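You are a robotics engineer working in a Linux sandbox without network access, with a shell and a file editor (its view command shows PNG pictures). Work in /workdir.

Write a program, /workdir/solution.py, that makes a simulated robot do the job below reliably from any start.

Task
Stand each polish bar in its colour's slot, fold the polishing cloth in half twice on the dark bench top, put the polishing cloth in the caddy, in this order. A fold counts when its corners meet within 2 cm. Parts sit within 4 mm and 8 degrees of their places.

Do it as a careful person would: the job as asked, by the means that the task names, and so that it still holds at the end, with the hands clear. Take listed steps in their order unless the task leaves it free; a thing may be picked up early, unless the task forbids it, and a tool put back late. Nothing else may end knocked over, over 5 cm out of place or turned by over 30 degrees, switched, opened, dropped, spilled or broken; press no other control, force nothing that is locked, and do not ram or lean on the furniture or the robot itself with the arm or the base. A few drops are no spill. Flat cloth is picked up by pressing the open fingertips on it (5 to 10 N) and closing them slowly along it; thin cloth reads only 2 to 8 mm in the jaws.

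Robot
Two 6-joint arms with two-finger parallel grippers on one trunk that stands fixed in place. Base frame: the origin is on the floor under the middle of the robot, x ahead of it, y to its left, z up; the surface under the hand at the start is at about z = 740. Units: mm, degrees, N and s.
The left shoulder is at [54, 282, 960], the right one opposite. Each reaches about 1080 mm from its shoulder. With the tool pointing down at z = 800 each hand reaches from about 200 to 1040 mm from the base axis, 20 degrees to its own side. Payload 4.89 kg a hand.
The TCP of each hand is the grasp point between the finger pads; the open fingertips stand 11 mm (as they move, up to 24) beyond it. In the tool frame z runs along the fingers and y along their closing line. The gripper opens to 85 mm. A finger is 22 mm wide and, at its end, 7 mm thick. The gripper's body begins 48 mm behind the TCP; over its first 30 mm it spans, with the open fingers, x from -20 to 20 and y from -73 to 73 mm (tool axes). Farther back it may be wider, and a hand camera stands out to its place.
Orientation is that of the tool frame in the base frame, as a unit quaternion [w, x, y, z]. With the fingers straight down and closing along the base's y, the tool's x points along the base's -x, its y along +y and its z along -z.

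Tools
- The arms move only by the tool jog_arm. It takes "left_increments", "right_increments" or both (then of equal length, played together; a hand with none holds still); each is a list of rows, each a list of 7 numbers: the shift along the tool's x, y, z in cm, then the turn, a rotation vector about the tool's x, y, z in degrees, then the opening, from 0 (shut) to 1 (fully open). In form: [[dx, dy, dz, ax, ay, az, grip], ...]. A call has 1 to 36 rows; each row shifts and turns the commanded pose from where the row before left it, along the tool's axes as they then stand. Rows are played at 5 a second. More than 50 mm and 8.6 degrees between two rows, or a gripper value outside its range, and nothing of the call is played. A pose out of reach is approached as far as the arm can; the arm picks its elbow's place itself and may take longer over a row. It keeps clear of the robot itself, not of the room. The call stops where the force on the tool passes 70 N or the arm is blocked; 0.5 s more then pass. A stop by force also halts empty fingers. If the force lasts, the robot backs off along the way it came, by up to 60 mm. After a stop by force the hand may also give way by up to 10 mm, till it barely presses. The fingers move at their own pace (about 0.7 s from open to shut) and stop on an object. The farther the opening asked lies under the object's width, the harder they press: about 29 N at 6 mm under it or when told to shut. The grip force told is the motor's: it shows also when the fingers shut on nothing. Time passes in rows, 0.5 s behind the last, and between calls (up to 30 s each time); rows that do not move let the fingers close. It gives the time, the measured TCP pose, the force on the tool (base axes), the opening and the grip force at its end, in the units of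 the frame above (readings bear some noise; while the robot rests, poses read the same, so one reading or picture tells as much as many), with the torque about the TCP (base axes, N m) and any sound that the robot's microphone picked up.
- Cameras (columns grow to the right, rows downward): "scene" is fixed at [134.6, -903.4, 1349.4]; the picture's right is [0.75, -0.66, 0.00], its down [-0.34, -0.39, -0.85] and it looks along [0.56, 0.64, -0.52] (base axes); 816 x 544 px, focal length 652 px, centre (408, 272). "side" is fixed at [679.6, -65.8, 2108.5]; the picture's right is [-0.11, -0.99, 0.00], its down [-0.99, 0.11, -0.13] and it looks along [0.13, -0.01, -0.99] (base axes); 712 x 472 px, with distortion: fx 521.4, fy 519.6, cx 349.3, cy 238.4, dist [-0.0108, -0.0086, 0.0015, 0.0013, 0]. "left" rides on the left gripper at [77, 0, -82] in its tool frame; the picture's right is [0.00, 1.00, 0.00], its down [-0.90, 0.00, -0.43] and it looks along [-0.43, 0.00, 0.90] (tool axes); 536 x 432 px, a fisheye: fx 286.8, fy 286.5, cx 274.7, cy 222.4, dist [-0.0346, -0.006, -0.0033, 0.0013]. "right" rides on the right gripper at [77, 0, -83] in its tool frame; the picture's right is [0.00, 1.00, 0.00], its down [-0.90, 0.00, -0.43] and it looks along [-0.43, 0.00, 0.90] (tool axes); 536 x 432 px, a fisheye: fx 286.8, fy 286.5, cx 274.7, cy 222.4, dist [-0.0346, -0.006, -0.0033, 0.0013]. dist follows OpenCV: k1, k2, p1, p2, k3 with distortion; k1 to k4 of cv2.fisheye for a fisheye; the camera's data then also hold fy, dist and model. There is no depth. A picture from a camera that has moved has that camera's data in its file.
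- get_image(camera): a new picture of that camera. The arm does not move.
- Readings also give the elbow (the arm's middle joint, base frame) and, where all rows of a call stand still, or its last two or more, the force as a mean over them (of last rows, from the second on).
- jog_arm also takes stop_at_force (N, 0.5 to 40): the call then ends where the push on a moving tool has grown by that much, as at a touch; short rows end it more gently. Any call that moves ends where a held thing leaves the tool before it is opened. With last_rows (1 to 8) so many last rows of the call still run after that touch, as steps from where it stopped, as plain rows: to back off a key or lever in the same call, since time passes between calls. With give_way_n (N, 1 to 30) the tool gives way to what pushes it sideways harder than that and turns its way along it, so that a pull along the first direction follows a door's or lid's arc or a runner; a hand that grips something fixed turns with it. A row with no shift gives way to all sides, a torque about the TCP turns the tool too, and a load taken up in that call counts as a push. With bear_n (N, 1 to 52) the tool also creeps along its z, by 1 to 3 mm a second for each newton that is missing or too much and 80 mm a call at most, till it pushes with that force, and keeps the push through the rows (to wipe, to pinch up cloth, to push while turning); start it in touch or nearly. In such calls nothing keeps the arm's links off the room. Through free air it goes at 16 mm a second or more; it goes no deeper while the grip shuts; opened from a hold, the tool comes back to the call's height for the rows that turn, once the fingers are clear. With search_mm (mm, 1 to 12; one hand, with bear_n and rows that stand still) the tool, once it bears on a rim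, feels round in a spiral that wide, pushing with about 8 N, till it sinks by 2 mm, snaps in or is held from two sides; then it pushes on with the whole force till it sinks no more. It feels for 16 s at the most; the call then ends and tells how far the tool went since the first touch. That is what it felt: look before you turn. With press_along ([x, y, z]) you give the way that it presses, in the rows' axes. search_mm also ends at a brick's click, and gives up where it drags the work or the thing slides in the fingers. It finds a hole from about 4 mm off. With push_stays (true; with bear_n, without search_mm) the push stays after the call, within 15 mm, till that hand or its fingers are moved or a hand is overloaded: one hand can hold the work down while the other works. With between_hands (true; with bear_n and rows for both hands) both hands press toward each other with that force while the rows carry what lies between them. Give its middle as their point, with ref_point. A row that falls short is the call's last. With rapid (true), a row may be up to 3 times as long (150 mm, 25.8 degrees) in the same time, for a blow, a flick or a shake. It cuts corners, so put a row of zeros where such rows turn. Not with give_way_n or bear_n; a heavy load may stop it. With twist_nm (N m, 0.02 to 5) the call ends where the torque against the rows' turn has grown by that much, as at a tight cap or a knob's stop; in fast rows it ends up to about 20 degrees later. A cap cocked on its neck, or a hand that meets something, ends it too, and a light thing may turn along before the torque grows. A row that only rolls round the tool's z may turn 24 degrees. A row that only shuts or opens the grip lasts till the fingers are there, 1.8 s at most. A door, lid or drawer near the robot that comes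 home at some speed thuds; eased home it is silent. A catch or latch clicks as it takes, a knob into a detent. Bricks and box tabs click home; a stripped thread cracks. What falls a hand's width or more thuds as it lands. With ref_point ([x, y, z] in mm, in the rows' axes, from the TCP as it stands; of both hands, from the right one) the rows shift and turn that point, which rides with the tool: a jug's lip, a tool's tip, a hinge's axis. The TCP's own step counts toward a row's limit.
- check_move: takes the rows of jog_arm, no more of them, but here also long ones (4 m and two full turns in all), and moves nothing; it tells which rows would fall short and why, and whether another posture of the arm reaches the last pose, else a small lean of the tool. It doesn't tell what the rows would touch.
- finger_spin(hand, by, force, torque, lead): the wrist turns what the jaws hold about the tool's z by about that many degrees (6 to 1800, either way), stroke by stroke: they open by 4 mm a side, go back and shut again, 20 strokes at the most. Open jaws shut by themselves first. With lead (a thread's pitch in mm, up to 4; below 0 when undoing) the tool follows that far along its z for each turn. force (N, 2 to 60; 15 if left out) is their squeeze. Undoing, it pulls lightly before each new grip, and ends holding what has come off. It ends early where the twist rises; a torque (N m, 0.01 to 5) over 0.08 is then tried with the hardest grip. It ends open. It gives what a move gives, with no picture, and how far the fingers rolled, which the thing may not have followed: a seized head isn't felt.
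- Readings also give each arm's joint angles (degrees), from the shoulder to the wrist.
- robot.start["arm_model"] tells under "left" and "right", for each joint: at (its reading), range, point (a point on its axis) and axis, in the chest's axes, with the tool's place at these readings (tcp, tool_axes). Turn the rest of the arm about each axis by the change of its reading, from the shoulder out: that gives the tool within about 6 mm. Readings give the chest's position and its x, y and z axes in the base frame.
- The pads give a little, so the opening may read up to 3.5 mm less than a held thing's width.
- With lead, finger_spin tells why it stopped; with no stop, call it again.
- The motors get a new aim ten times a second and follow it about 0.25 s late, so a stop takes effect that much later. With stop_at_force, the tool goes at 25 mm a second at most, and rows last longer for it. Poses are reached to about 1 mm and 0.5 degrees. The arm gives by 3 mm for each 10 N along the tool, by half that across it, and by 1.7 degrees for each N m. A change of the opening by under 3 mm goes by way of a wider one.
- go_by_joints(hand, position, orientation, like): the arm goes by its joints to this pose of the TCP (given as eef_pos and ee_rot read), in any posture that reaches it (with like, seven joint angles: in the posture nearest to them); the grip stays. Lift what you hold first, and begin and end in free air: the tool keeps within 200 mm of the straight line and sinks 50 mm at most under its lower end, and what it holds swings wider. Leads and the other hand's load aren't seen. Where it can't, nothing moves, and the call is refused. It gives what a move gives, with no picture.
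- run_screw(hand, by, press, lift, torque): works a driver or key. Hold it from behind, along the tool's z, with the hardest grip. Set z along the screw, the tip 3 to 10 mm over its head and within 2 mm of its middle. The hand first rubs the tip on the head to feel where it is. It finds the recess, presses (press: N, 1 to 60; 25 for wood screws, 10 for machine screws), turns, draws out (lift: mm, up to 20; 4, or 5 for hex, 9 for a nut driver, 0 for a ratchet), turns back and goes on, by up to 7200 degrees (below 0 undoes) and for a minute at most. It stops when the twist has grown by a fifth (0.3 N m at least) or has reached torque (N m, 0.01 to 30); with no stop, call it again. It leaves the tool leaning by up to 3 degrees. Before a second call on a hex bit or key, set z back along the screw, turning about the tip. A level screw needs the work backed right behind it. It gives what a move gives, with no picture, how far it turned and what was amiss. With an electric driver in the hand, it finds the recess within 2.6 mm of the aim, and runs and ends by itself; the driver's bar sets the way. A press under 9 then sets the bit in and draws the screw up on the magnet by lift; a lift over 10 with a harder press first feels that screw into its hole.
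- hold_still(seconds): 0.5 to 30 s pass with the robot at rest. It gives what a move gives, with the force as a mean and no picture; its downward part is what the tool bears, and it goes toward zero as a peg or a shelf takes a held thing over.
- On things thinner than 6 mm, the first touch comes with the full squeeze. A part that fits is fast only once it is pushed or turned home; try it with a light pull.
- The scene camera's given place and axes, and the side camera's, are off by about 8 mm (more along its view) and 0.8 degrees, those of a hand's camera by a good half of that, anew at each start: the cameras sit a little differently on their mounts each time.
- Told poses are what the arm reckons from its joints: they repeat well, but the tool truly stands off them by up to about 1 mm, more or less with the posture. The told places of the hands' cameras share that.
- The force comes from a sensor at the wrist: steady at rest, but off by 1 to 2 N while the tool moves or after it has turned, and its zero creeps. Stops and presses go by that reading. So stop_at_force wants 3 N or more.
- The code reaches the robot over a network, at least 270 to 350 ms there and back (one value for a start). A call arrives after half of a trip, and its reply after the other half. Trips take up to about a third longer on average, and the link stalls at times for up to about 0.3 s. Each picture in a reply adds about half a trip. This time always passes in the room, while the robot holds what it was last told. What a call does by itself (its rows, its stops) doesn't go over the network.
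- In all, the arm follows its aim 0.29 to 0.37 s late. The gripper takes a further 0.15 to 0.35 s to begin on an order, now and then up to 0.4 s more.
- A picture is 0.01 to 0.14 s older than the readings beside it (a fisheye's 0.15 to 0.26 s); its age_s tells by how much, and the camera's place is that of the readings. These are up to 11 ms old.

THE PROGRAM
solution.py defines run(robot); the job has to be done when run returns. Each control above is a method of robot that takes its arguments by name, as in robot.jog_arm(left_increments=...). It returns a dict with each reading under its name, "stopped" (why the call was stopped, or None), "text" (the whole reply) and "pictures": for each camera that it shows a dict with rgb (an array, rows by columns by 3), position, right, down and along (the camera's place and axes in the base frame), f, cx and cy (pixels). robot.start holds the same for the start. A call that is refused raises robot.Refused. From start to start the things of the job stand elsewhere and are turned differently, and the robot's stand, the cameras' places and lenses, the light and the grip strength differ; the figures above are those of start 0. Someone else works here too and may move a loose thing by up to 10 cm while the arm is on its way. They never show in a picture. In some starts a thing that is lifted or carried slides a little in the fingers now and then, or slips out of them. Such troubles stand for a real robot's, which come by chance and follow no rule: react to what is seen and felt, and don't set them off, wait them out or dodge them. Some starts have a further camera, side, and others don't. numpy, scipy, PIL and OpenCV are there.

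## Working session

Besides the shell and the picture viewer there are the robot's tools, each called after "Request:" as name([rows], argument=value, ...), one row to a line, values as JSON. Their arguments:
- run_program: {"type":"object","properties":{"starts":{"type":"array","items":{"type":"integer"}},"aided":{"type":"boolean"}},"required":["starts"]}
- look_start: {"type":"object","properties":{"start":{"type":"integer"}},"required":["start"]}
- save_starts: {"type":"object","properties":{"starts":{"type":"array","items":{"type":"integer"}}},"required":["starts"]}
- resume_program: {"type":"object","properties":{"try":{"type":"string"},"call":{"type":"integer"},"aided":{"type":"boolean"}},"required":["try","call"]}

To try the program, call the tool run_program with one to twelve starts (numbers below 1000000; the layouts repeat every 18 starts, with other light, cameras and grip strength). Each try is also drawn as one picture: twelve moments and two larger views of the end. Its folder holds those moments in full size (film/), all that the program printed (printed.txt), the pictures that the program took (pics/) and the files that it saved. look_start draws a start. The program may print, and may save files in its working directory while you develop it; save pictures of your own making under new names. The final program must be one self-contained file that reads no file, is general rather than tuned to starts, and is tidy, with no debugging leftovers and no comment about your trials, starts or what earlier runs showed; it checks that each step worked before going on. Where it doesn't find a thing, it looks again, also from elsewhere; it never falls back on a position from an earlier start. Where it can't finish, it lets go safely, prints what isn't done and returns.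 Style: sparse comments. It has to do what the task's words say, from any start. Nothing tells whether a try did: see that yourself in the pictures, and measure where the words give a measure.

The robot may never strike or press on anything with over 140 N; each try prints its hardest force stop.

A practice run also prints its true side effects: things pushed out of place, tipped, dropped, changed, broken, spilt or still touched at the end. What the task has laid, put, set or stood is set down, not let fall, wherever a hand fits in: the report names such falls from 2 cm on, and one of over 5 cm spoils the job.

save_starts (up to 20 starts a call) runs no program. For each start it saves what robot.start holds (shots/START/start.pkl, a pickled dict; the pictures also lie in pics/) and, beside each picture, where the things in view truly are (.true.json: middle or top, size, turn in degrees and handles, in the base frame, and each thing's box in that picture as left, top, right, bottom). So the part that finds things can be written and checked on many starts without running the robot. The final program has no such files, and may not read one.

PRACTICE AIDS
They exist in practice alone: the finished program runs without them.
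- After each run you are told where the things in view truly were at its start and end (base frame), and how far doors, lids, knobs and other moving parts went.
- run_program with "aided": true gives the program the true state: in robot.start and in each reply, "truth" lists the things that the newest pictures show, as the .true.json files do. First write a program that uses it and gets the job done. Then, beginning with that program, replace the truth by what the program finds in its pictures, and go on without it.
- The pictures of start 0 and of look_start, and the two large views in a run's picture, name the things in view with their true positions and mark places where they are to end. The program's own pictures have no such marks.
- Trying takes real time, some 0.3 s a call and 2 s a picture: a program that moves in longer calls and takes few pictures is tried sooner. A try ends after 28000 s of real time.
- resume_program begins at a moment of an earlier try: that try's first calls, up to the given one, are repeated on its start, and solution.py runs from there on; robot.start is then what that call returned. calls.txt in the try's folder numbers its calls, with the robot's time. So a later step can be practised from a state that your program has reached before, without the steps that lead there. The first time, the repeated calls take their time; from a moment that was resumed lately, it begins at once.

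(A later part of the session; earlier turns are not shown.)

```bash
cd /workdir; cat src/b_fit.py; cat dev/build.sh dev/shapes.py dev/sheet.py dev/off.py; ls runs | tail -20
```

```text
# ---------------------------------------------------------------- rigid things

class Box:
    """A rigid thing with the edges by which it is fitted to pictures."""

    def __init__(self, name, size, centre, axes, spacing, rounding=0.0):
        self.name, self.size, self.centre, self.axes = name, size, np.array(centre, float), axes
        self.rounding, self.quality, self.frame = rounding, 0.0, np.eye(3)
        self.edges = []
        for k in range(3):
            i, j = (k + 1) % 3, (k + 2) % 3
            for a, b in itertools.product((-1, 1), repeat=2):
                n, m = a * np.eye(3)[i], b * np.eye(3)[j]
                self.add_edge((n + m) * size / 2, np.eye(3)[k] * size, spacing, n, m)

    def add_edge(self, middle, span, spacing, face, other_face):
        count = max(int(np.linalg.norm(span) / spacing), 3)
        for t in (np.arange(count) + 0.5) / count - 0.5:
            self.edges.append([middle + 0.88 * t * span, unit(span), face, other_face])

    @property
    def yaw(self):
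        return bearing(self.axes[:, 0])

    def world(self, local):
        return self.centre + np.asarray(local, float) @ self.axes.T

    def local(self, points):
        return (np.asarray(points, float) - self.centre) @ self.axes

    def corners(self):
        return self.world(box_points(*[(-s / 2, s / 2) for s in self.size]))

    def gap(self, points):
        return np.linalg.norm(np.maximum(np.abs(self.local(points)) - self.size / 2, 0), axis=-1)

    def hides(self, eye, points):
        start, half = self.local(eye), self.size / 2 + 1.0
        run = self.local(points) - start
        run[np.abs(run) < 1e-6] = 1e-6
        t0, t1 = (-half - start) / run, (half - start) / run
        enter, leave = np.minimum(t0, t1).max(-1), np.maximum(t0, t1).min(-1)
        return (enter < leave) & (enter < 0.985) & (leave > 0)

    def moved(self, change):
        return self.centre + self.frame @ change[:3], turn(self.frame @ change[3:]) @ self.axes


def make_bar(name, centre, axes):
    return Box(name, BAR, centre, axes, 3.5, BAR_ROUNDING)


def make_caddy(xy, yaw):
    caddy = Box("wood", CADDY, at(xy, BENCH + CADDY[2] / 2), turn(yaw * UP), 9)
    openings = [((TRAY_X, 0), TRAY, 12)] + [((SLOT_X, y), SLOT, 6) for y in SLOT_YS]
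    for middle, size, spacing in openings:
        for k, side in itertools.product((0, 1), (-1, 1)):
            offset = np.eye(3)[k] * side * size[k] / 2
            caddy.add_edge(at(middle, CADDY[2] / 2) + offset, np.eye(3)[1 - k] * size[1 - k], spacing, UP, UP)
    return caddy


def visible_edges(view, box, others, outline_only=False):
    """Points on the box's edges that the view shows: (model points, pixels, outward normals, on outline)."""
    local, along, face, other_face = np.moveaxis(np.array(box.edges), 1, 0)
    sight = unit(box.local(view.position) - local)
    facing = np.stack([(sight * face).sum(1), (sight * other_face).sum(1)])
    outline = (facing.max(0) > 0.08) & (facing.min(0) < -0.03)
    keep = outline.copy() if outline_only else outline | (facing.min(0) > 0.12)
    bulge = unit(face * np.abs(facing[1])[:, None] + other_face * np.abs(facing[0])[:, None])
    local = local + box.rounding * (bulge - face - other_face)
    points = box.world(local)
    pixels = view.project(points)
    normal = unit(view.project(box.world(local + along)) - pixels)[:, ::-1] * [1, -1]
    inward = view.project(box.world(local - face - other_face)) - pixels
    normal *= np.where((inward * normal).sum(1) > 0, -1, 1)[:, None]
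    keep &= view.sees(pixels) & (np.linalg.norm(points - view.position, axis=1) < 620)
    for other in others:
        if other is not box and not (other.name == "wood" and lies_in_tray(box, other)):
            keep &= ~other.hides(view.position, points)
    return local[keep], pixels[keep], normal[keep], outline[keep]


def edge_marks(view, box, others, reach, by_likeness):
    """Where the picture shows the box's edges: (model points, picture normals, offsets, found, on outline)."""
    edges = visible_edges(view, box, others, by_likeness)
    steps = np.arange(-reach - 1.5, reach + 1.6, 0.5)
    line = edges[1][:, None] + edges[2][:, None] * steps[:, None]
    keep = view.sees(line).all(1)
    local, pixels, normal, outline, line = (part[keep] for part in (*edges, line))
    if by_likeness:
        profile = view.sample(view.likeness(box.name), line)
        strength, floor = profile[:, :-4] - profile[:, 4:], 0.15
    else:
        profile = view.sample(view.colour, line)
        strength, floor = np.linalg.norm(profile[:, :-2] - profile[:, 2:], axis=-1)[:, 1:-1], 4.0
    steps = steps[2:-2]
    best = (strength * np.exp(-0.5 * (steps / (1.2 * reach)) ** 2))[:, 1:-1].argmax(1) + 1
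    before, peak, after = (strength[np.arange(len(best)), best + d] for d in (-1, 0, 1))
    shift = np.clip(0.5 * (after - before) / np.maximum(2 * peak - before - after, 1e-6), -1, 1)
    found = (peak > floor) & (np.abs(shift) < 1)
    return local, normal, (pixels * normal).sum(1) + steps[best] + 0.5 * shift, found, outline


def snap(view, box, others, changes):
    """Applies that one of the changes which lays the box's edges best on the picture's."""
    local, _, normal, _ = visible_edges(view, box, others)
    if len(local):
        poses = [box.moved(change) for change in changes]
        pixels = view.project([centre + local @ axes.T for centre, axes in poses])
        step = view.sample(view.colour, pixels + 1.5 * normal) - view.sample(view.colour, pixels - 1.5 * normal)
        score = (np.minimum(np.linalg.norm(step, axis=-1), 35) * view.sees(pixels)).mean(1)
        box.centre, box.axes = poses[score.argmax()]


def lies_in_tray(box, caddy):
    return bool((np.abs(caddy.local(box.centre)[:2] - (TRAY_X, 0)) < TRAY / 2).all())


STANDING = np.array([30, 30, 0, 0, 0, 30.0])
LOOSE = np.array([15, 15, 15, 15, 15, 15.0])
ROUGH = ((10, True), (5, True), (2.5, False), (1.5, False))
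FINE = ((3, False), (1.5, False))


def fit_boxes(views, boxes, others=(), stages=ROUGH, freedom=STANDING, errors=None):
    """Moves the boxes onto their edges in the views; with errors, also corrects the cameras' mounts."""
    free = np.flatnonzero(freedom)
    spread = np.concatenate([np.tile([5, 5, 5, 0.5, 0.5, 0.5], 2 * (errors is not None)), np.tile(freedom[free], len(boxes))])
    first = 12 * (errors is not None)
    for reach, by_likeness in stages:
        marks = []
        for view in views:
            parts = [edge_marks(view, box, [*boxes, *others], reach, by_likeness) for box in boxes]
            owner = np.concatenate([np.full(p[3].sum(), k) for k, p in enumerate(parts)])
            marks.append((view, owner, *(np.concatenate([p[i][p[3]] for p in parts]) for i in range(3))))

        def poses(x):
            changes = np.zeros((len(boxes), 6))
            changes[:, free] = x[first:].reshape(len(boxes), -1)
            return [box.moved(change) for box, change in zip(boxes, changes)]

        def residuals(x):
            centres, axes = map(np.array, zip(*poses(x)))
            out = [0.3 * x / spread]
            for view, owner, local, normal, offset in marks:
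                pose = view.corrected(x[:12].reshape(2, 6)[HANDS.index(view.hand)]) if first else None
                points = centres[owner] + np.einsum("nij,nj->ni", axes[owner], local)
                out.append((view.project(points, pose) * normal).sum(1) - offset)
            return np.concatenate(out)

        x = np.zeros(len(spread))
        if first:
            x[:12] = np.concatenate([errors[hand] for hand in HANDS])
        x = least_squares(residuals, x, loss="cauchy", f_scale=0.3 * reach, max_nfev=12, x_scale=spread, ftol=1e-4).x
        for box, pose in zip(boxes, poses(x)):
            box.centre, box.axes = pose
        if first:
            errors.update(zip(HANDS, x[:12].reshape(2, 6)))
            for view in views:
                view.correct(errors[view.hand])
    for box in boxes:
        box.quality = fit_quality(views, box, [*boxes, *others])


def fit_quality(views, box, others):
    """Share of the visible outline that lies on an edge, times how well the colour inside agrees."""
    hits, inside = [], []
    for view in views:
        local, normal, offset, found, outline = edge_marks(view, box, others, 2.5, False)
        if outline.any():
            miss = np.abs((view.project(box.world(local)) * normal).sum(1) - offset)
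            hits.append((found & (miss < 1.3))[outline])
            inset = local[outline] - 4 * np.sign(local[outline]) * (np.abs(local[outline]) > box.size / 2 - 2.5)
            inside.append(view.sample(view.likeness(box.name), view.project(box.world(inset))))
    if sum(map(len, hits)) < 12:
        return 0.0
    return float(np.concatenate(hits).mean() * min(1, np.concatenate(inside).mean() / 0.55))


def agreement(views, name, points, others=()):
    """Mean likeness over the views of points shaped (..., samples, 3); nearer views count more."""
    total, weights = 0.0, 0.0
    for view in views:
        pixels = view.project(points)
        weight = view.sees(pixels) * np.minimum(1, (300 / np.linalg.norm(points - view.position, axis=-1)) ** 3)
        for other in others:
            weight = weight * ~other.hides(view.position, points)
        total = total + (weight * view.sample(view.likeness(name), pixels)).sum(-1)
        weights = weights + weight.sum(-1)
    return total / (weights + 0.08 * points.shape[-2])


def within_cloth(views, points, others=()):
    """Whether every view of a point shows cloth there."""
    seen, inside = np.zeros(points.shape[:-1], int), np.ones(points.shape[:-1], bool)
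    for view in views:
        pixels = view.project(points)
        sees = view.sees(pixels)
        for other in others:
            sees &= ~other.hides(view.position, points)
        seen += sees
        inside &= ~sees | (view.sample(view.likeness("cloth"), pixels) > 0.5)
    return inside & (seen > 0)


def peaks(score, count, radius):
    tops = np.argwhere((score == ndimage.maximum_filter(score, radius)) & (score > 0.12))
    return sorted(map(tuple, tops), key=lambda cell: -score[cell])[:count]


RESTS = (np.eye(3), turn([0, 90, 0]), turn([90, 0, 0]))


def find_bar(views, name, others, near=None, rests=RESTS[:1]):
    """The bar of this colour, standing or in one of the other rests, or None."""
    plan = Plan((570, -720), (1150, 680), 6) if near is None else Plan(near[:2] - 150, near[:2] + 150, 5)
    caddy = next((box for box in others if box.name == "wood"), None)
    bars = [box for box in others if box is not caddy]
    results = []
    for rest in rests:
        height = np.abs(rest[2]) @ BAR
        levels = BENCH + height * np.array([0.95, 0.8, 0.55, 0.3])
        score = agreement(views, name, np.stack([plan.points(z) for z in levels], -2))
        score -= ndimage.uniform_filter(score, int(130 / plan.step))
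        for cell in peaks(score, 3, int(40 / plan.step)):
            bar = make_bar(name, at(plan.xy[cell], BENCH + height / 2), rest)
            if caddy and caddy.gap(at(bar.centre, BENCH + 10)) == 0:
                bar.centre[2] += CADDY_FLOOR
            shifts = box_points(np.arange(-16, 17, 4), np.arange(-16, 17, 4), [0]) * (1 if rest is RESTS[0] else 1.5)
            inner = box_points(*[np.linspace(3 - s / 2, s / 2 - 3, 3) for s in BAR]) @ rest.T
            turns = np.array([turn(a * UP) for a in range(0, 180, 12)])
            points = bar.centre + shifts[:, None, None] + np.einsum("aij,nj->ani", turns, inner)
            fits = ndimage.uniform_filter1d(agreement(views, name, points), 2, axis=1, mode="wrap")
            i, a = np.unravel_index(fits.argmax(), fits.shape)
            bar.centre, bar.axes = bar.centre + shifts[i], turns[a] @ rest
            if all(dist(bar.centre, other.centre) > 20 for other in bars):
                bar.quality = fits.max()
                results.append((bar, fits.max() * score[cell]))
    return [bar for bar, _ in sorted(results, key=lambda r: -r[1])]


def find_caddy(views):
    """The caddy and the colours of its slots, in the order of SLOT_YS."""
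    plan = Plan((520, -800), (1300, 760), 6)
    wood = agreement(views, "wood", plan.points(BENCH + 22)[..., None, :]).astype(np.float32)
    bench = agreement(views, "bench", plan.points(BENCH + 22)[..., None, :]).astype(np.float32)
    grid = (np.indices((65, 65)).transpose(1, 2, 0) - 32) * plan.step
    best = (-np.inf, None, None)
    for yaw in range(0, 180, 5):
        beyond = (np.abs(grid @ turn(yaw * UP)[:2, :2]) - CADDY[:2] / 2).max(-1)
        inner, ring = (beyond < 0).astype(np.float32), ((beyond > 8) & (beyond < 30)).astype(np.float32)
        score = cv2.filter2D(wood - bench, -1, inner / inner.sum()) + cv2.filter2D(bench - wood, -1, ring / ring.sum())
        best = max(best, (score.max(), yaw, np.unravel_index(score.argmax(), score.shape)), key=lambda b: b[0])
    if best[0] < 0.7:
        return None
    choices = [make_caddy(plan.xy[best[2]], best[1] + flip) for flip in (0, 180)]
    fit_boxes(views, choices[:1], stages=ROUGH[:2])
    choices[1].centre, choices[1].axes = choices[0].moved(np.array([0, 0, 0, 0, 0, 180.0]))
    band = box_points(np.arange(80, 137, 4), np.arange(-104, 105, 4), [12])
    return max(choices, key=lambda c: sum(agreement(views, name, c.world(band)) for name in ("green", "blue", "red")))


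def slot_colours(views, caddy):
    marks = box_points((86.5, 133), (-9, 0, 9), [CADDY[2] / 2])
    points = caddy.world(marks + np.outer(SLOT_YS, [0, 1, 0])[:, None])
    votes = np.array([agreement(views, name, points) for name in COLOURS])
    names, slots = linear_sum_assignment(-votes)
    return {COLOURS[n]: SLOT_YS[s] for n, s in zip(names, slots)}


def refit_bar(views, bar, others, turns=(0, 30, 60, 90, 120, 150)):
    """The best of several fits that begin at different turns."""
    fits = [make_bar(bar.name, bar.centre, turn(a * UP) @ bar.axes) for a in turns]
    for fit in fits:
        fit_boxes(views, [fit], others)
        if fit.quality > 0.9:
            break
    return max(fits, key=lambda fit: fit.quality)
#!/bin/sh
cd /workdir; cat src/[a-z]_*.py dev/harness.py "$@" > solution.py; python3 -c "import ast;ast.parse(open('solution.py').read())"
import sys,glob,cv2,numpy as np
run=sys.argv[1]; s=float(sys.argv[2]); first=int(sys.argv[3]); cols=int(sys.argv[4]); rows=[]; n=int(330*s)
for st in sys.argv[5:]:
    fs=sorted(glob.glob(f'/workdir/runs/{run}_start{st}/shape_*.png'))
    fs=fs[first:first+cols] if first>=0 else fs[-cols:]
    ims=[cv2.resize(cv2.imread(f),(n,n),interpolation=cv2.INTER_AREA) for f in fs]
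    while len(ims)<cols: ims.append(np.zeros((n,n,3),np.uint8))
    rows.append(np.hstack(ims))
if cols<=3 and len(rows)>3:
    if len(rows)%2: rows.append(rows[0]*0)
    rows=[np.hstack(rows[k:k+2]) for k in range(0,len(rows),2)]
cv2.imwrite('/workdir/dev/t.png',np.vstack(rows))
import sys
exec(open('/workdir/dev/off.py').read())
V=loadrun(sys.argv[1]); cols=int(sys.argv[2]); s=float(sys.argv[3]); ims=[]
for n in (map(int,sys.argv[4:]) if len(sys.argv)>4 else list(V)[12:]):
    im=big(V[n],s)[::-1,::-1].copy(); cv2.putText(im,str(n),(3,16),0,.55,(255,255,255),2); ims.append(im)
grid(ims,cols)
import pickle,glob,sys,time,os
src=''.join(open(f).read() for f in sorted(glob.glob('/workdir/src/[a-z]_*.py')))
exec(compile(src,'src','exec'))
def mkview(h,r,width=85):
    p=r['pictures'][h] if 'pictures' in r else r
    F=np.column_stack([p['right'],p['down'],p['along']])
    M=np.array([[0,-.9031,-.4293],[1,0,0],[0,-.4293,.9031]])
    R=F@M.T
    return View(h,p,np.array(p['position'])-R@[77,0,-82.6],R,width,np.zeros(6))
def load(d):
    D=pickle.load(open(d+'/data.pkl','rb'))
    return [mkview(h,r) for h,r in D],{x['name']:x for h,r in D for x in r['truth'] if 'centre' in x}
def drawbox(im,v,c,R,size,col,s):
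    P=box_points(*[(-a/2,a/2) for a in size])
    for i,j in itertools.combinations(range(8),2):
        if (P[i]!=P[j]).sum()==1:
            t=np.linspace(0,1,12)[:,None]
            uv=v.project(c+(P[i]*t+P[j]*(1-t))@R.T)
            cv2.polylines(im,[np.round(((uv+.5)*s-.5)*8).astype(np.int32)],False,col,1,cv2.LINE_AA,3)
def big(v,s): return cv2.resize(v.rgb[:,:,::-1],None,fx=s,fy=s,interpolation=cv2.INTER_CUBIC)
def grid(ims,cols,out='/workdir/dev/t.png'):
    ims=list(ims)
    while len(ims)%cols: ims.append(np.zeros_like(ims[0]))
    cv2.imwrite(out,np.vstack([np.hstack(ims[k:k+cols]) for k in range(0,len(ims),cols)]))
def note(*a): pass
def loadrun(d):
    out={}
    with open(d+'/views.pkl','rb') as f:
        while True:
            try: r=pickle.load(f)
            except EOFError: break
            v=View(r['hand'],r['picture'],r['tcp'],r['axes'],r['width'],r['error']); v.error=r['error']
            v.truth={x['name']:x for x in r['truth'] or [] if 'centre' in x}; out[r['n']]=v
    return out
def tbox(v,name):
    t=v.truth['caddy' if name=='wood' else name+' polish bar']
    return make_caddy(t['centre'],t['yaw']+90) if name=='wood' else make_bar(name,t['centre'],turn((t['yaw']+90)*UP))
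def dots(im,v,box,s,col):
    for p in v.project(box.world(np.array(box.edges)[:,0])):
        if abs(p).max()<3000: cv2.circle(im,tuple(np.round((p+.5)*s-.5).astype(int).tolist()),1,col,-1)
010_start10
010_start12
010_start16
010_start3
010_start5
010_start7
010_start8
011_start16
012_start0
012_start1
012_start10
012_start11
012_start2
012_start3
012_start4
012_start5
012_start6
012_start7
012_start8
012_start9
```

```bash
cd /workdir; sh dev/build.sh dev/m5.py; wc solution.py
```

```text
 1463  8648 71546 solution.py
```

Request:
run_program(starts=[0,1,2,3,4,5,6,7,10,11,12,16], aided=true)

```text
start 0: the simulator could not run this start; take another

start 1: the program ran to its end; ended at 640 s after 298 calls; force stops 0; side effects: none; picture: runs/013_start1/film.png
truly, at the start (base frame, mm): black polish bar middle [759.0, -210.0, 777.0], turned -84.0 degrees; brown polish bar middle [816.0, -107.0, 777.0], turned -88.0 degrees; white polish bar middle [642.0, -305.0, 777.0], turned -85.0 degrees; green polish bar middle [715.0, -13.0, 777.0], turned 87.0 degrees; blue polish bar middle [703.0, -211.0, 777.0], turned -86.0 degrees; red polish bar middle [662.0, 36.0, 777.0], turned -18.0 degrees; polishing cloth middle [922.0, 259.0, 758.0], its own corners [[871.0, 360.0, 741.0], [904.0, 277.0, 741.0], [869.0, 205.0, 751.0], [1028.0, 322.0, 741.0]], 27% lying open; dark bench top top [945.0, -90.0, 740.0], turned -90.0 degrees; caddy top [821.0, -420.0, 748.0], turned -90.0 degrees; caddy middle [844.0, -420.0, 758.0], turned -90.0 degrees
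truly, at the end (base frame, mm): black polish bar middle [954.0, -332.0, 785.0], turned -91.0 degrees; brown polish bar middle [953.0, -365.0, 785.0], turned -90.0 degrees; white polish bar middle [954.0, -401.0, 785.0], turned -91.0 degrees; green polish bar middle [952.0, -436.0, 785.0], turned 91.0 degrees; blue polish bar middle [951.0, -470.0, 785.0], turned -91.0 degrees; red polish bar middle [952.0, -505.0, 785.0], turned -90.0 degrees; polishing cloth middle [844.0, -433.0, 762.0], its own corners [[784.0, -354.0, 749.0], [808.0, -514.0, 753.0], [787.0, -351.0, 749.0], [839.0, -447.0, 749.0]], 23% lying open; dark bench top top [945.0, -90.0, 740.0], turned -90.0 degrees; caddy top [820.0, -416.0, 748.0], turned -91.0 degrees; caddy middle [843.0, -417.0, 758.0], turned -91.0 degrees; leaflet middle [1157.0, -414.0, 873.0], turned -86.0 degrees

start 2: the program ran to its end; ended at 533 s after 258 calls; force stops 0; side effects: none; picture: runs/013_start2/film.png
truly, at the start (base frame, mm): black polish bar middle [759.0, -253.0, 777.0], turned 78.0 degrees; brown polish bar middle [643.0, 48.0, 777.0], turned 37.0 degrees; white polish bar middle [622.0, -176.0, 777.0], turned -17.0 degrees; green polish bar middle [900.0, 105.0, 777.0], turned -142.0 degrees; blue polish bar middle [884.0, -220.0, 777.0], turned -122.0 degrees; red polish bar middle [735.0, 208.0, 777.0], turned 155.0 degrees; polishing cloth middle [950.0, 287.0, 758.0], its own corners [[882.0, 363.0, 741.0], [934.0, 297.0, 741.0], [903.0, 248.0, 741.0], [1057.0, 346.0, 741.0]], 26% lying open; dark bench top top [945.0, -90.0, 740.0], turned -90.0 degrees; caddy top [821.0, -420.0, 748.0], turned -90.0 degrees
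truly, at the end (base frame, mm): black polish bar middle [949.0, -333.0, 785.0], turned 88.0 degrees; brown polish bar middle [947.0, -368.0, 785.0], turned -92.0 degrees; white polish bar middle [946.0, -403.0, 785.0], turned -93.0 degrees; green polish bar middle [946.0, -439.0, 785.0], turned -92.0 degrees; blue polish bar middle [945.0, -473.0, 785.0], turned -92.0 degrees; red polish bar middle [943.0, -508.0, 785.0], turned 91.0 degrees; polishing cloth middle [808.0, 53.0, 741.0], its own corners [[946.0, -118.0, 751.0], [656.0, -106.0, 741.0], [676.0, 228.0, 747.0], [940.0, 184.0, 756.0]], 97% lying open; dark bench top top [945.0, -90.0, 740.0], turned -90.0 degrees; caddy top [814.0, -415.0, 748.0], turned -92.0 degrees; caddy middle [837.0, -416.0, 758.0], turned -92.0 degrees

start 3: the program ran to its end; ended at 552 s after 245 calls; force stops 0; side effects: none; picture: runs/013_start3/film.png
truly, at the start (base frame, mm): black polish bar middle [669.0, -501.0, 777.0], turned 117.0 degrees; brown polish bar middle [846.0, 87.0, 777.0], turned -4.0 degrees; white polish bar middle [716.0, -254.0, 777.0], turned -52.0 degrees; green polish bar middle [793.0, 12.0, 777.0], turned -62.0 degrees; blue polish bar middle [636.0, -131.0, 777.0], turned 30.0 degrees; red polish bar middle [658.0, -67.0, 777.0], turned 143.0 degrees; polishing cloth middle [856.0, 296.0, 760.0], its own corners [[757.0, 335.0, 744.0], [830.0, 291.0, 742.0], [818.0, 233.0, 741.0], [909.0, 385.0, 741.0]], 23% lying open; dark bench top top [945.0, -90.0, 740.0], turned -90.0 degrees; caddy top [821.0, -420.0, 748.0], turned -90.0 degrees; caddy middle [844.0, -420.0, 758.0], turned -90.0 degrees
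truly, at the end (base frame, mm): black polish bar middle [953.0, -333.0, 785.0], turned 90.0 degrees; brown polish bar middle [952.0, -368.0, 785.0], turned -90.0 degrees; white polish bar middle [952.0, -403.0, 785.0], turned -90.0 degrees; green polish bar middle [952.0, -438.0, 785.0], turned -90.0 degrees; blue polish bar middle [953.0, -474.0, 785.0], turned 90.0 degrees; red polish bar middle [952.0, -508.0, 785.0], turned 90.0 degrees; polishing cloth middle [793.0, 209.0, 752.0], its own corners [[745.0, 148.0, 741.0], [786.0, 352.0, 741.0], [827.0, 234.0, 741.0], [752.0, 52.0, 759.0]], 37% lying open; dark bench top top [945.0, -90.0, 740.0], turned -90.0 degrees; caddy top [820.0, -420.0, 748.0], turned -90.0 degrees

start 4: the simulator could not run this start; take another

start 5: the simulator could not run this start; take another

start 6: the simulator could not run this start; take another

start 7: the simulator could not run this start; take another

start 10: the program ran to its end; ended at 529 s after 246 calls; force stops 0; side effects: none; picture: runs/013_start10/film.png
truly, at the start (base frame, mm): black polish bar middle [709.0, -257.0, 777.0], turned -121.0 degrees; brown polish bar middle [748.0, 45.0, 777.0], turned 138.0 degrees; white polish bar middle [838.0, -158.0, 777.0], turned 82.0 degrees; green polish bar middle [850.0, 181.0, 777.0], turned 6.0 degrees; blue polish bar middle [769.0, -42.0, 777.0], turned -13.0 degrees; red polish bar middle [732.0, 143.0, 777.0], turned 20.0 degrees; polishing cloth middle [933.0, 305.0, 758.0], its own corners [[863.0, 377.0, 742.0], [916.0, 321.0, 742.0], [892.0, 249.0, 741.0], [1014.0, 394.0, 741.0]], 25% lying open; dark bench top top [995.0, -40.0, 740.0], turned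 -90.0 degrees; caddy top [871.0, -370.0, 748.0], turned -90.0 degrees; caddy middle [894.0, -370.0, 758.0], turned -90.0 degrees
truly, at the end (base frame, mm): black polish bar middle [1004.0, -283.0, 785.0], turned -90.0 degrees; brown polish bar middle [1002.0, -318.0, 785.0], turned 90.0 degrees; white polish bar middle [1004.0, -353.0, 785.0], turned 90.0 degrees; green polish bar middle [1003.0, -388.0, 785.0], turned -90.0 degrees; blue polish bar middle [1002.0, -423.0, 785.0], turned -90.0 degrees; red polish bar middle [1003.0, -458.0, 785.0], turned -91.0 degrees; polishing cloth middle [919.0, 12.0, 746.0], its own corners [[818.0, 112.0, 741.0], [831.0, -157.0, 755.0], [858.0, -44.0, 748.0], [974.0, 191.0, 751.0]], 56% lying open; dark bench top top [995.0, -40.0, 740.0], turned -90.0 degrees; caddy top [870.0, -370.0, 748.0], turned -90.0 degrees; caddy middle [893.0, -370.0, 758.0], turned -90.0 degrees

start 11: the program ran to its end; ended at 547 s after 246 calls; force stops 0; side effects: none; picture: runs/013_start11/film.png
truly, at the start (base frame, mm): black polish bar middle [777.0, 3.0, 777.0], turned 90.0 degrees; brown polish bar middle [888.0, 93.0, 777.0], turned -28.0 degrees; white polish bar middle [697.0, -498.0, 777.0], turned -152.0 degrees; green polish bar middle [740.0, 115.0, 777.0], turned 122.0 degrees; blue polish bar middle [698.0, -2.0, 777.0], turned 75.0 degrees; red polish bar middle [789.0, 185.0, 777.0], turned 47.0 degrees; polishing cloth middle [944.0, 346.0, 759.0], its own corners [[850.0, 393.0, 745.0], [925.0, 344.0, 741.0], [915.0, 269.0, 749.0], [1027.0, 449.0, 741.0]], 26% lying open; dark bench top top [945.0, 10.0, 740.0], turned -90.0 degrees; caddy top [821.0, -320.0, 748.0], turned -90.0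 degrees
truly, at the end (base frame, mm): black polish bar middle [954.0, -234.0, 785.0], turned 90.0 degrees; brown polish bar middle [954.0, -269.0, 785.0], turned -90.0 degrees; white polish bar middle [954.0, -304.0, 785.0], turned -90.0 degrees; green polish bar middle [953.0, -339.0, 785.0], turned 90.0 degrees; blue polish bar middle [953.0, -374.0, 785.0], turned 90.0 degrees; red polish bar middle [953.0, -408.0, 785.0], turned 90.0 degrees; polishing cloth middle [804.0, 43.0, 741.0], its own corners [[653.0, -117.0, 748.0], [918.0, -101.0, 751.0], [948.0, 187.0, 756.0], [666.0, 211.0, 741.0]], 97% lying open; dark bench top top [945.0, 10.0, 740.0], turned -90.0 degrees; caddy top [821.0, -320.0, 748.0], turned -90.0 degrees; caddy middle [844.0, -320.0, 758.0], turned -90.0 degrees

start 12: the program ran to its end; ended at 534 s after 256 calls; force stops 0; side effects: none; picture: runs/013_start12/film.png
truly, at the start (base frame, mm): black polish bar middle [697.0, -39.0, 777.0], turned 99.0 degrees; brown polish bar middle [877.0, 118.0, 777.0], turned -165.0 degrees; white polish bar middle [644.0, -233.0, 777.0], turned -18.0 degrees; green polish bar middle [769.0, 483.0, 777.0], turned 172.0 degrees; blue polish bar middle [763.0, 123.0, 777.0], turned 106.0 degrees; red polish bar middle [915.0, 187.0, 777.0], turned 103.0 degrees; polishing cloth middle [949.0, 301.0, 760.0], its own corners [[869.0, 365.0, 748.0], [929.0, 310.0, 741.0], [901.0, 261.0, 741.0], [1022.0, 372.0, 744.0]], 22% lying open; dark bench top top [945.0, 10.0, 740.0], turned -90.0 degrees; caddy top [821.0, -320.0, 748.0], turned -90.0 degrees; caddy middle [844.0, -320.0, 758.0], turned -90.0 degrees
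truly, at the end (base frame, mm): black polish bar middle [953.0, -233.0, 785.0], turned 90.0 degrees; brown polish bar middle [954.0, -269.0, 785.0], turned 90.0 degrees; white polish bar middle [954.0, -303.0, 785.0], turned -90.0 degrees; green polish bar middle [955.0, -338.0, 785.0], turned 90.0 degrees; blue polish bar middle [954.0, -372.0, 785.0], turned 89.0 degrees; red polish bar middle [954.0, -407.0, 785.0], turned 92.0 degrees; polishing cloth middle [838.0, -337.0, 762.0], its own corners [[764.0, -364.0, 749.0], [775.0, -404.0, 749.0], [774.0, -397.0, 752.0], [785.0, -383.0, 761.0]], 21% lying open; dark bench top top [945.0, 10.0, 740.0], turned -90.0 degrees; caddy top [821.0, -320.0, 748.0], turned -90.0 degrees; caddy middle [844.0, -320.0, 758.0], turned -90.0 degrees; leaflet middle [1128.0, -173.0, 873.0], turned -94.0 degrees

start 16: the program ran to its end; ended at 780 s after 371 calls; force stops 0; side effects: none; picture: runs/013_start16/film.png
truly, at the start (base frame, mm): black polish bar middle [776.0, -475.0, 777.0], turned -166.0 degrees; brown polish bar middle [864.0, 198.0, 777.0], turned -122.0 degrees; white polish bar middle [833.0, -171.0, 777.0], turned 80.0 degrees; green polish bar middle [693.0, 261.0, 777.0], turned -17.0 degrees; blue polish bar middle [788.0, -5.0, 777.0], turned 3.0 degrees; red polish bar middle [936.0, 135.0, 777.0], turned 48.0 degrees; polishing cloth middle [894.0, 278.0, 762.0], its own corners [[834.0, 371.0, 741.0], [872.0, 290.0, 742.0], [862.0, 252.0, 773.0], [1020.0, 308.0, 741.0]], 25% lying open; dark bench top top [945.0, 10.0, 740.0], turned -90.0 degrees; caddy top [821.0, -320.0, 748.0], turned -90.0 degrees; caddy middle [844.0, -320.0, 758.0], turned -90.0 degrees
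truly, at the end (base frame, mm): black polish bar middle [954.0, -233.0, 785.0], turned -91.0 degrees; brown polish bar middle [954.0, -268.0, 785.0], turned -90.0 degrees; white polish bar middle [954.0, -304.0, 785.0], turned 90.0 degrees; green polish bar middle [954.0, -338.0, 785.0], turned -91.0 degrees; blue polish bar middle [954.0, -374.0, 785.0], turned -90.0 degrees; red polish bar middle [954.0, -407.0, 785.0], turned 90.0 degrees; polishing cloth middle [829.0, -344.0, 764.0], its own corners [[847.0, -385.0, 756.0], [741.0, -322.0, 749.0], [782.0, -373.0, 749.0], [851.0, -327.0, 754.0]], 24% lying open; dark bench top top [945.0, 10.0, 740.0], turned -90.0 degrees; caddy top [821.0, -320.0, 748.0], turned -90.0 degrees; caddy middle [844.0, -320.0, 758.0], turned -90.0 degrees; leaflet middle [1136.0, -206.0, 873.0], turned -99.0 degrees
```

```bash
cd /workdir; ls runs | grep 013; for s in 0 4 5 6 7; do echo == $s; ls runs/013_start$s 2>/dev/null | head -20 | tr '\n' ' '; tail -n 6 runs/013_start$s/log.txt | cut -c1-220; done
```

```text
013_start0
013_start1
013_start10
013_start11
013_start12
013_start16
013_start2
013_start3
013_start4
013_start5
013_start6
013_start7
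== 0
log.txt pics printed.txt shape_0.png shape_1.png solution.py state.pkl views.pkl [167] t=340/704 l n=4 p=[946.2,147.1,845.6] F=[-4.6,-0.6,-0.4] w=56.4 gf=0.0  
[167] t=340/704 r n=4 p=[944.8,-67.6,845.1] F=[0.1,0.2,-0.1] w=56.4 gf=0.0  
[168] t=346/734 l n=25 p=[898.8,176.8,1025.5] F=[-2.7,-0.9,0.1] w=67.6 gf=0.0  
[168] t=346/734 r n=25 p=[900.2,-97.9,1023.7] F=[0.1,0.3,0.5] w=67.6 gf=0.0  
[169] look left [([[724,102,744],[665,4,747],[975,-51,746],[937,154,767]],0.58,783.0)]
[170] look right [([[724,102,744],[665,4,747],[975,-51,746],[937,154,767]],0.58,783.0)]
== 4
log.txt pics printed.txt shape_0.png shape_1.png shape_2.png solution.py state.pkl views.pkl    # INTOOL left 2 [16.8, 22.9, 42.1] 3 [-14.3, -54.1, 48.9] w 2.00
[157] t=321/646 l n=30 p=[790.8,-122.5,1200.1] F=[-1.9,-0.9,1.5] w=2.0 gf=6.8  
[158] t=330/688 l n=29 p=[801.2,350.3,775.6] F=[0.6,-1.2,1.3] w=2.0 gf=6.8  
   # lay 2.00
[159] t=333/704 l n=5 p=[801.4,350.2,777.6] F=[0.3,0.1,0.0] w=56.1 gf=0.2  
[160] t=335/717 l n=4 p=[801.6,351.0,848.0] F=[0.2,-0.1,-0.7] w=56.1 gf=0.0  
== 5
log.txt pics printed.txt shape_0.png shape_1.png solution.py state.pkl views.pkl [156] t=315/651 r n=23 p=[945.9,-84.0,774.0] F=[0.0,-0.9,1.8] w=1.7 gf=34.8  
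   # lay [949.1, 161.9, 749.6] [950.5, -82.3, 750.5] [-44.9, 5.1, 2.9] [44.3, 10.8, -4.9]
[157] look left [([[639,181,750],[656,-94,755],[955,-80,749],[947,164,749]],0.95,759.0)]
   # INTOOL left 3 [3.0, -0.0, 24.3] 2 [-175.1, -166.9, 31.9] w 2.40
[158] look right [([[639,181,750],[656,-94,755],[955,-80,749],[947,164,749]],0.95,759.0)]
   # INTOOL right 2 [-4.4, -1.3, 26.5] 3 [-169.1, 178.2, 42.2] w 1.70
== 6
log.txt pics printed.txt shape_0.png shape_1.png solution.py state.pkl views.pkl [160] t=339/726 l n=4 p=[921.7,189.2,847.5] F=[0.0,-0.6,-1.2] w=55.9 gf=0.0  
[160] t=339/726 r n=4 p=[918.7,-107.8,846.1] F=[-0.5,0.1,-0.3] w=55.9 gf=0.1  
[161] t=343/732 l n=12 p=[867.5,209.4,1064.2] F=[0.1,0.5,1.6] w=85.1 gf=0.1  
[161] t=343/732 r n=12 p=[867.5,-132.2,1063.2] F=[-0.1,-0.9,-2.5] w=85.1 gf=0.1  
[162] look left [([[644,-116,742],[938,-115,754],[932,206,741],[652,216,741]],0.98,754.0)]
[163] look right [([[644,-116,742],[938,-115,754],[932,206,741],[652,216,741]],0.98,754.0)]
== 7
log.txt pics printed.txt shape_0.png solution.py state.pkl views.pkl [188] look left [([[770,294,741],[786,233,742],[812,354,787],[907,260,741]],0.23,792.0)]
[189] look right [([[770,294,741],[786,233,742],[812,354,787],[907,260,741]],0.23,792.0)]
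[190] t=356/660 l n=6 p=[770.1,320.0,1063.7] F=[0.1,-0.2,-1.3] w=83.2 gf=0.2  
[190] t=356/660 r n=6 p=[770.5,-19.9,1063.7] F=[0.3,-0.1,-1.0] w=85.3 gf=0.0  
[191] look left [([[770,294,741],[786,233,742],[812,354,787],[907,260,741]],0.23,792.0)]
[192] look right [([[770,294,741],[786,233,742],[812,354,787],[907,260,741]],0.23,792.0)]
```

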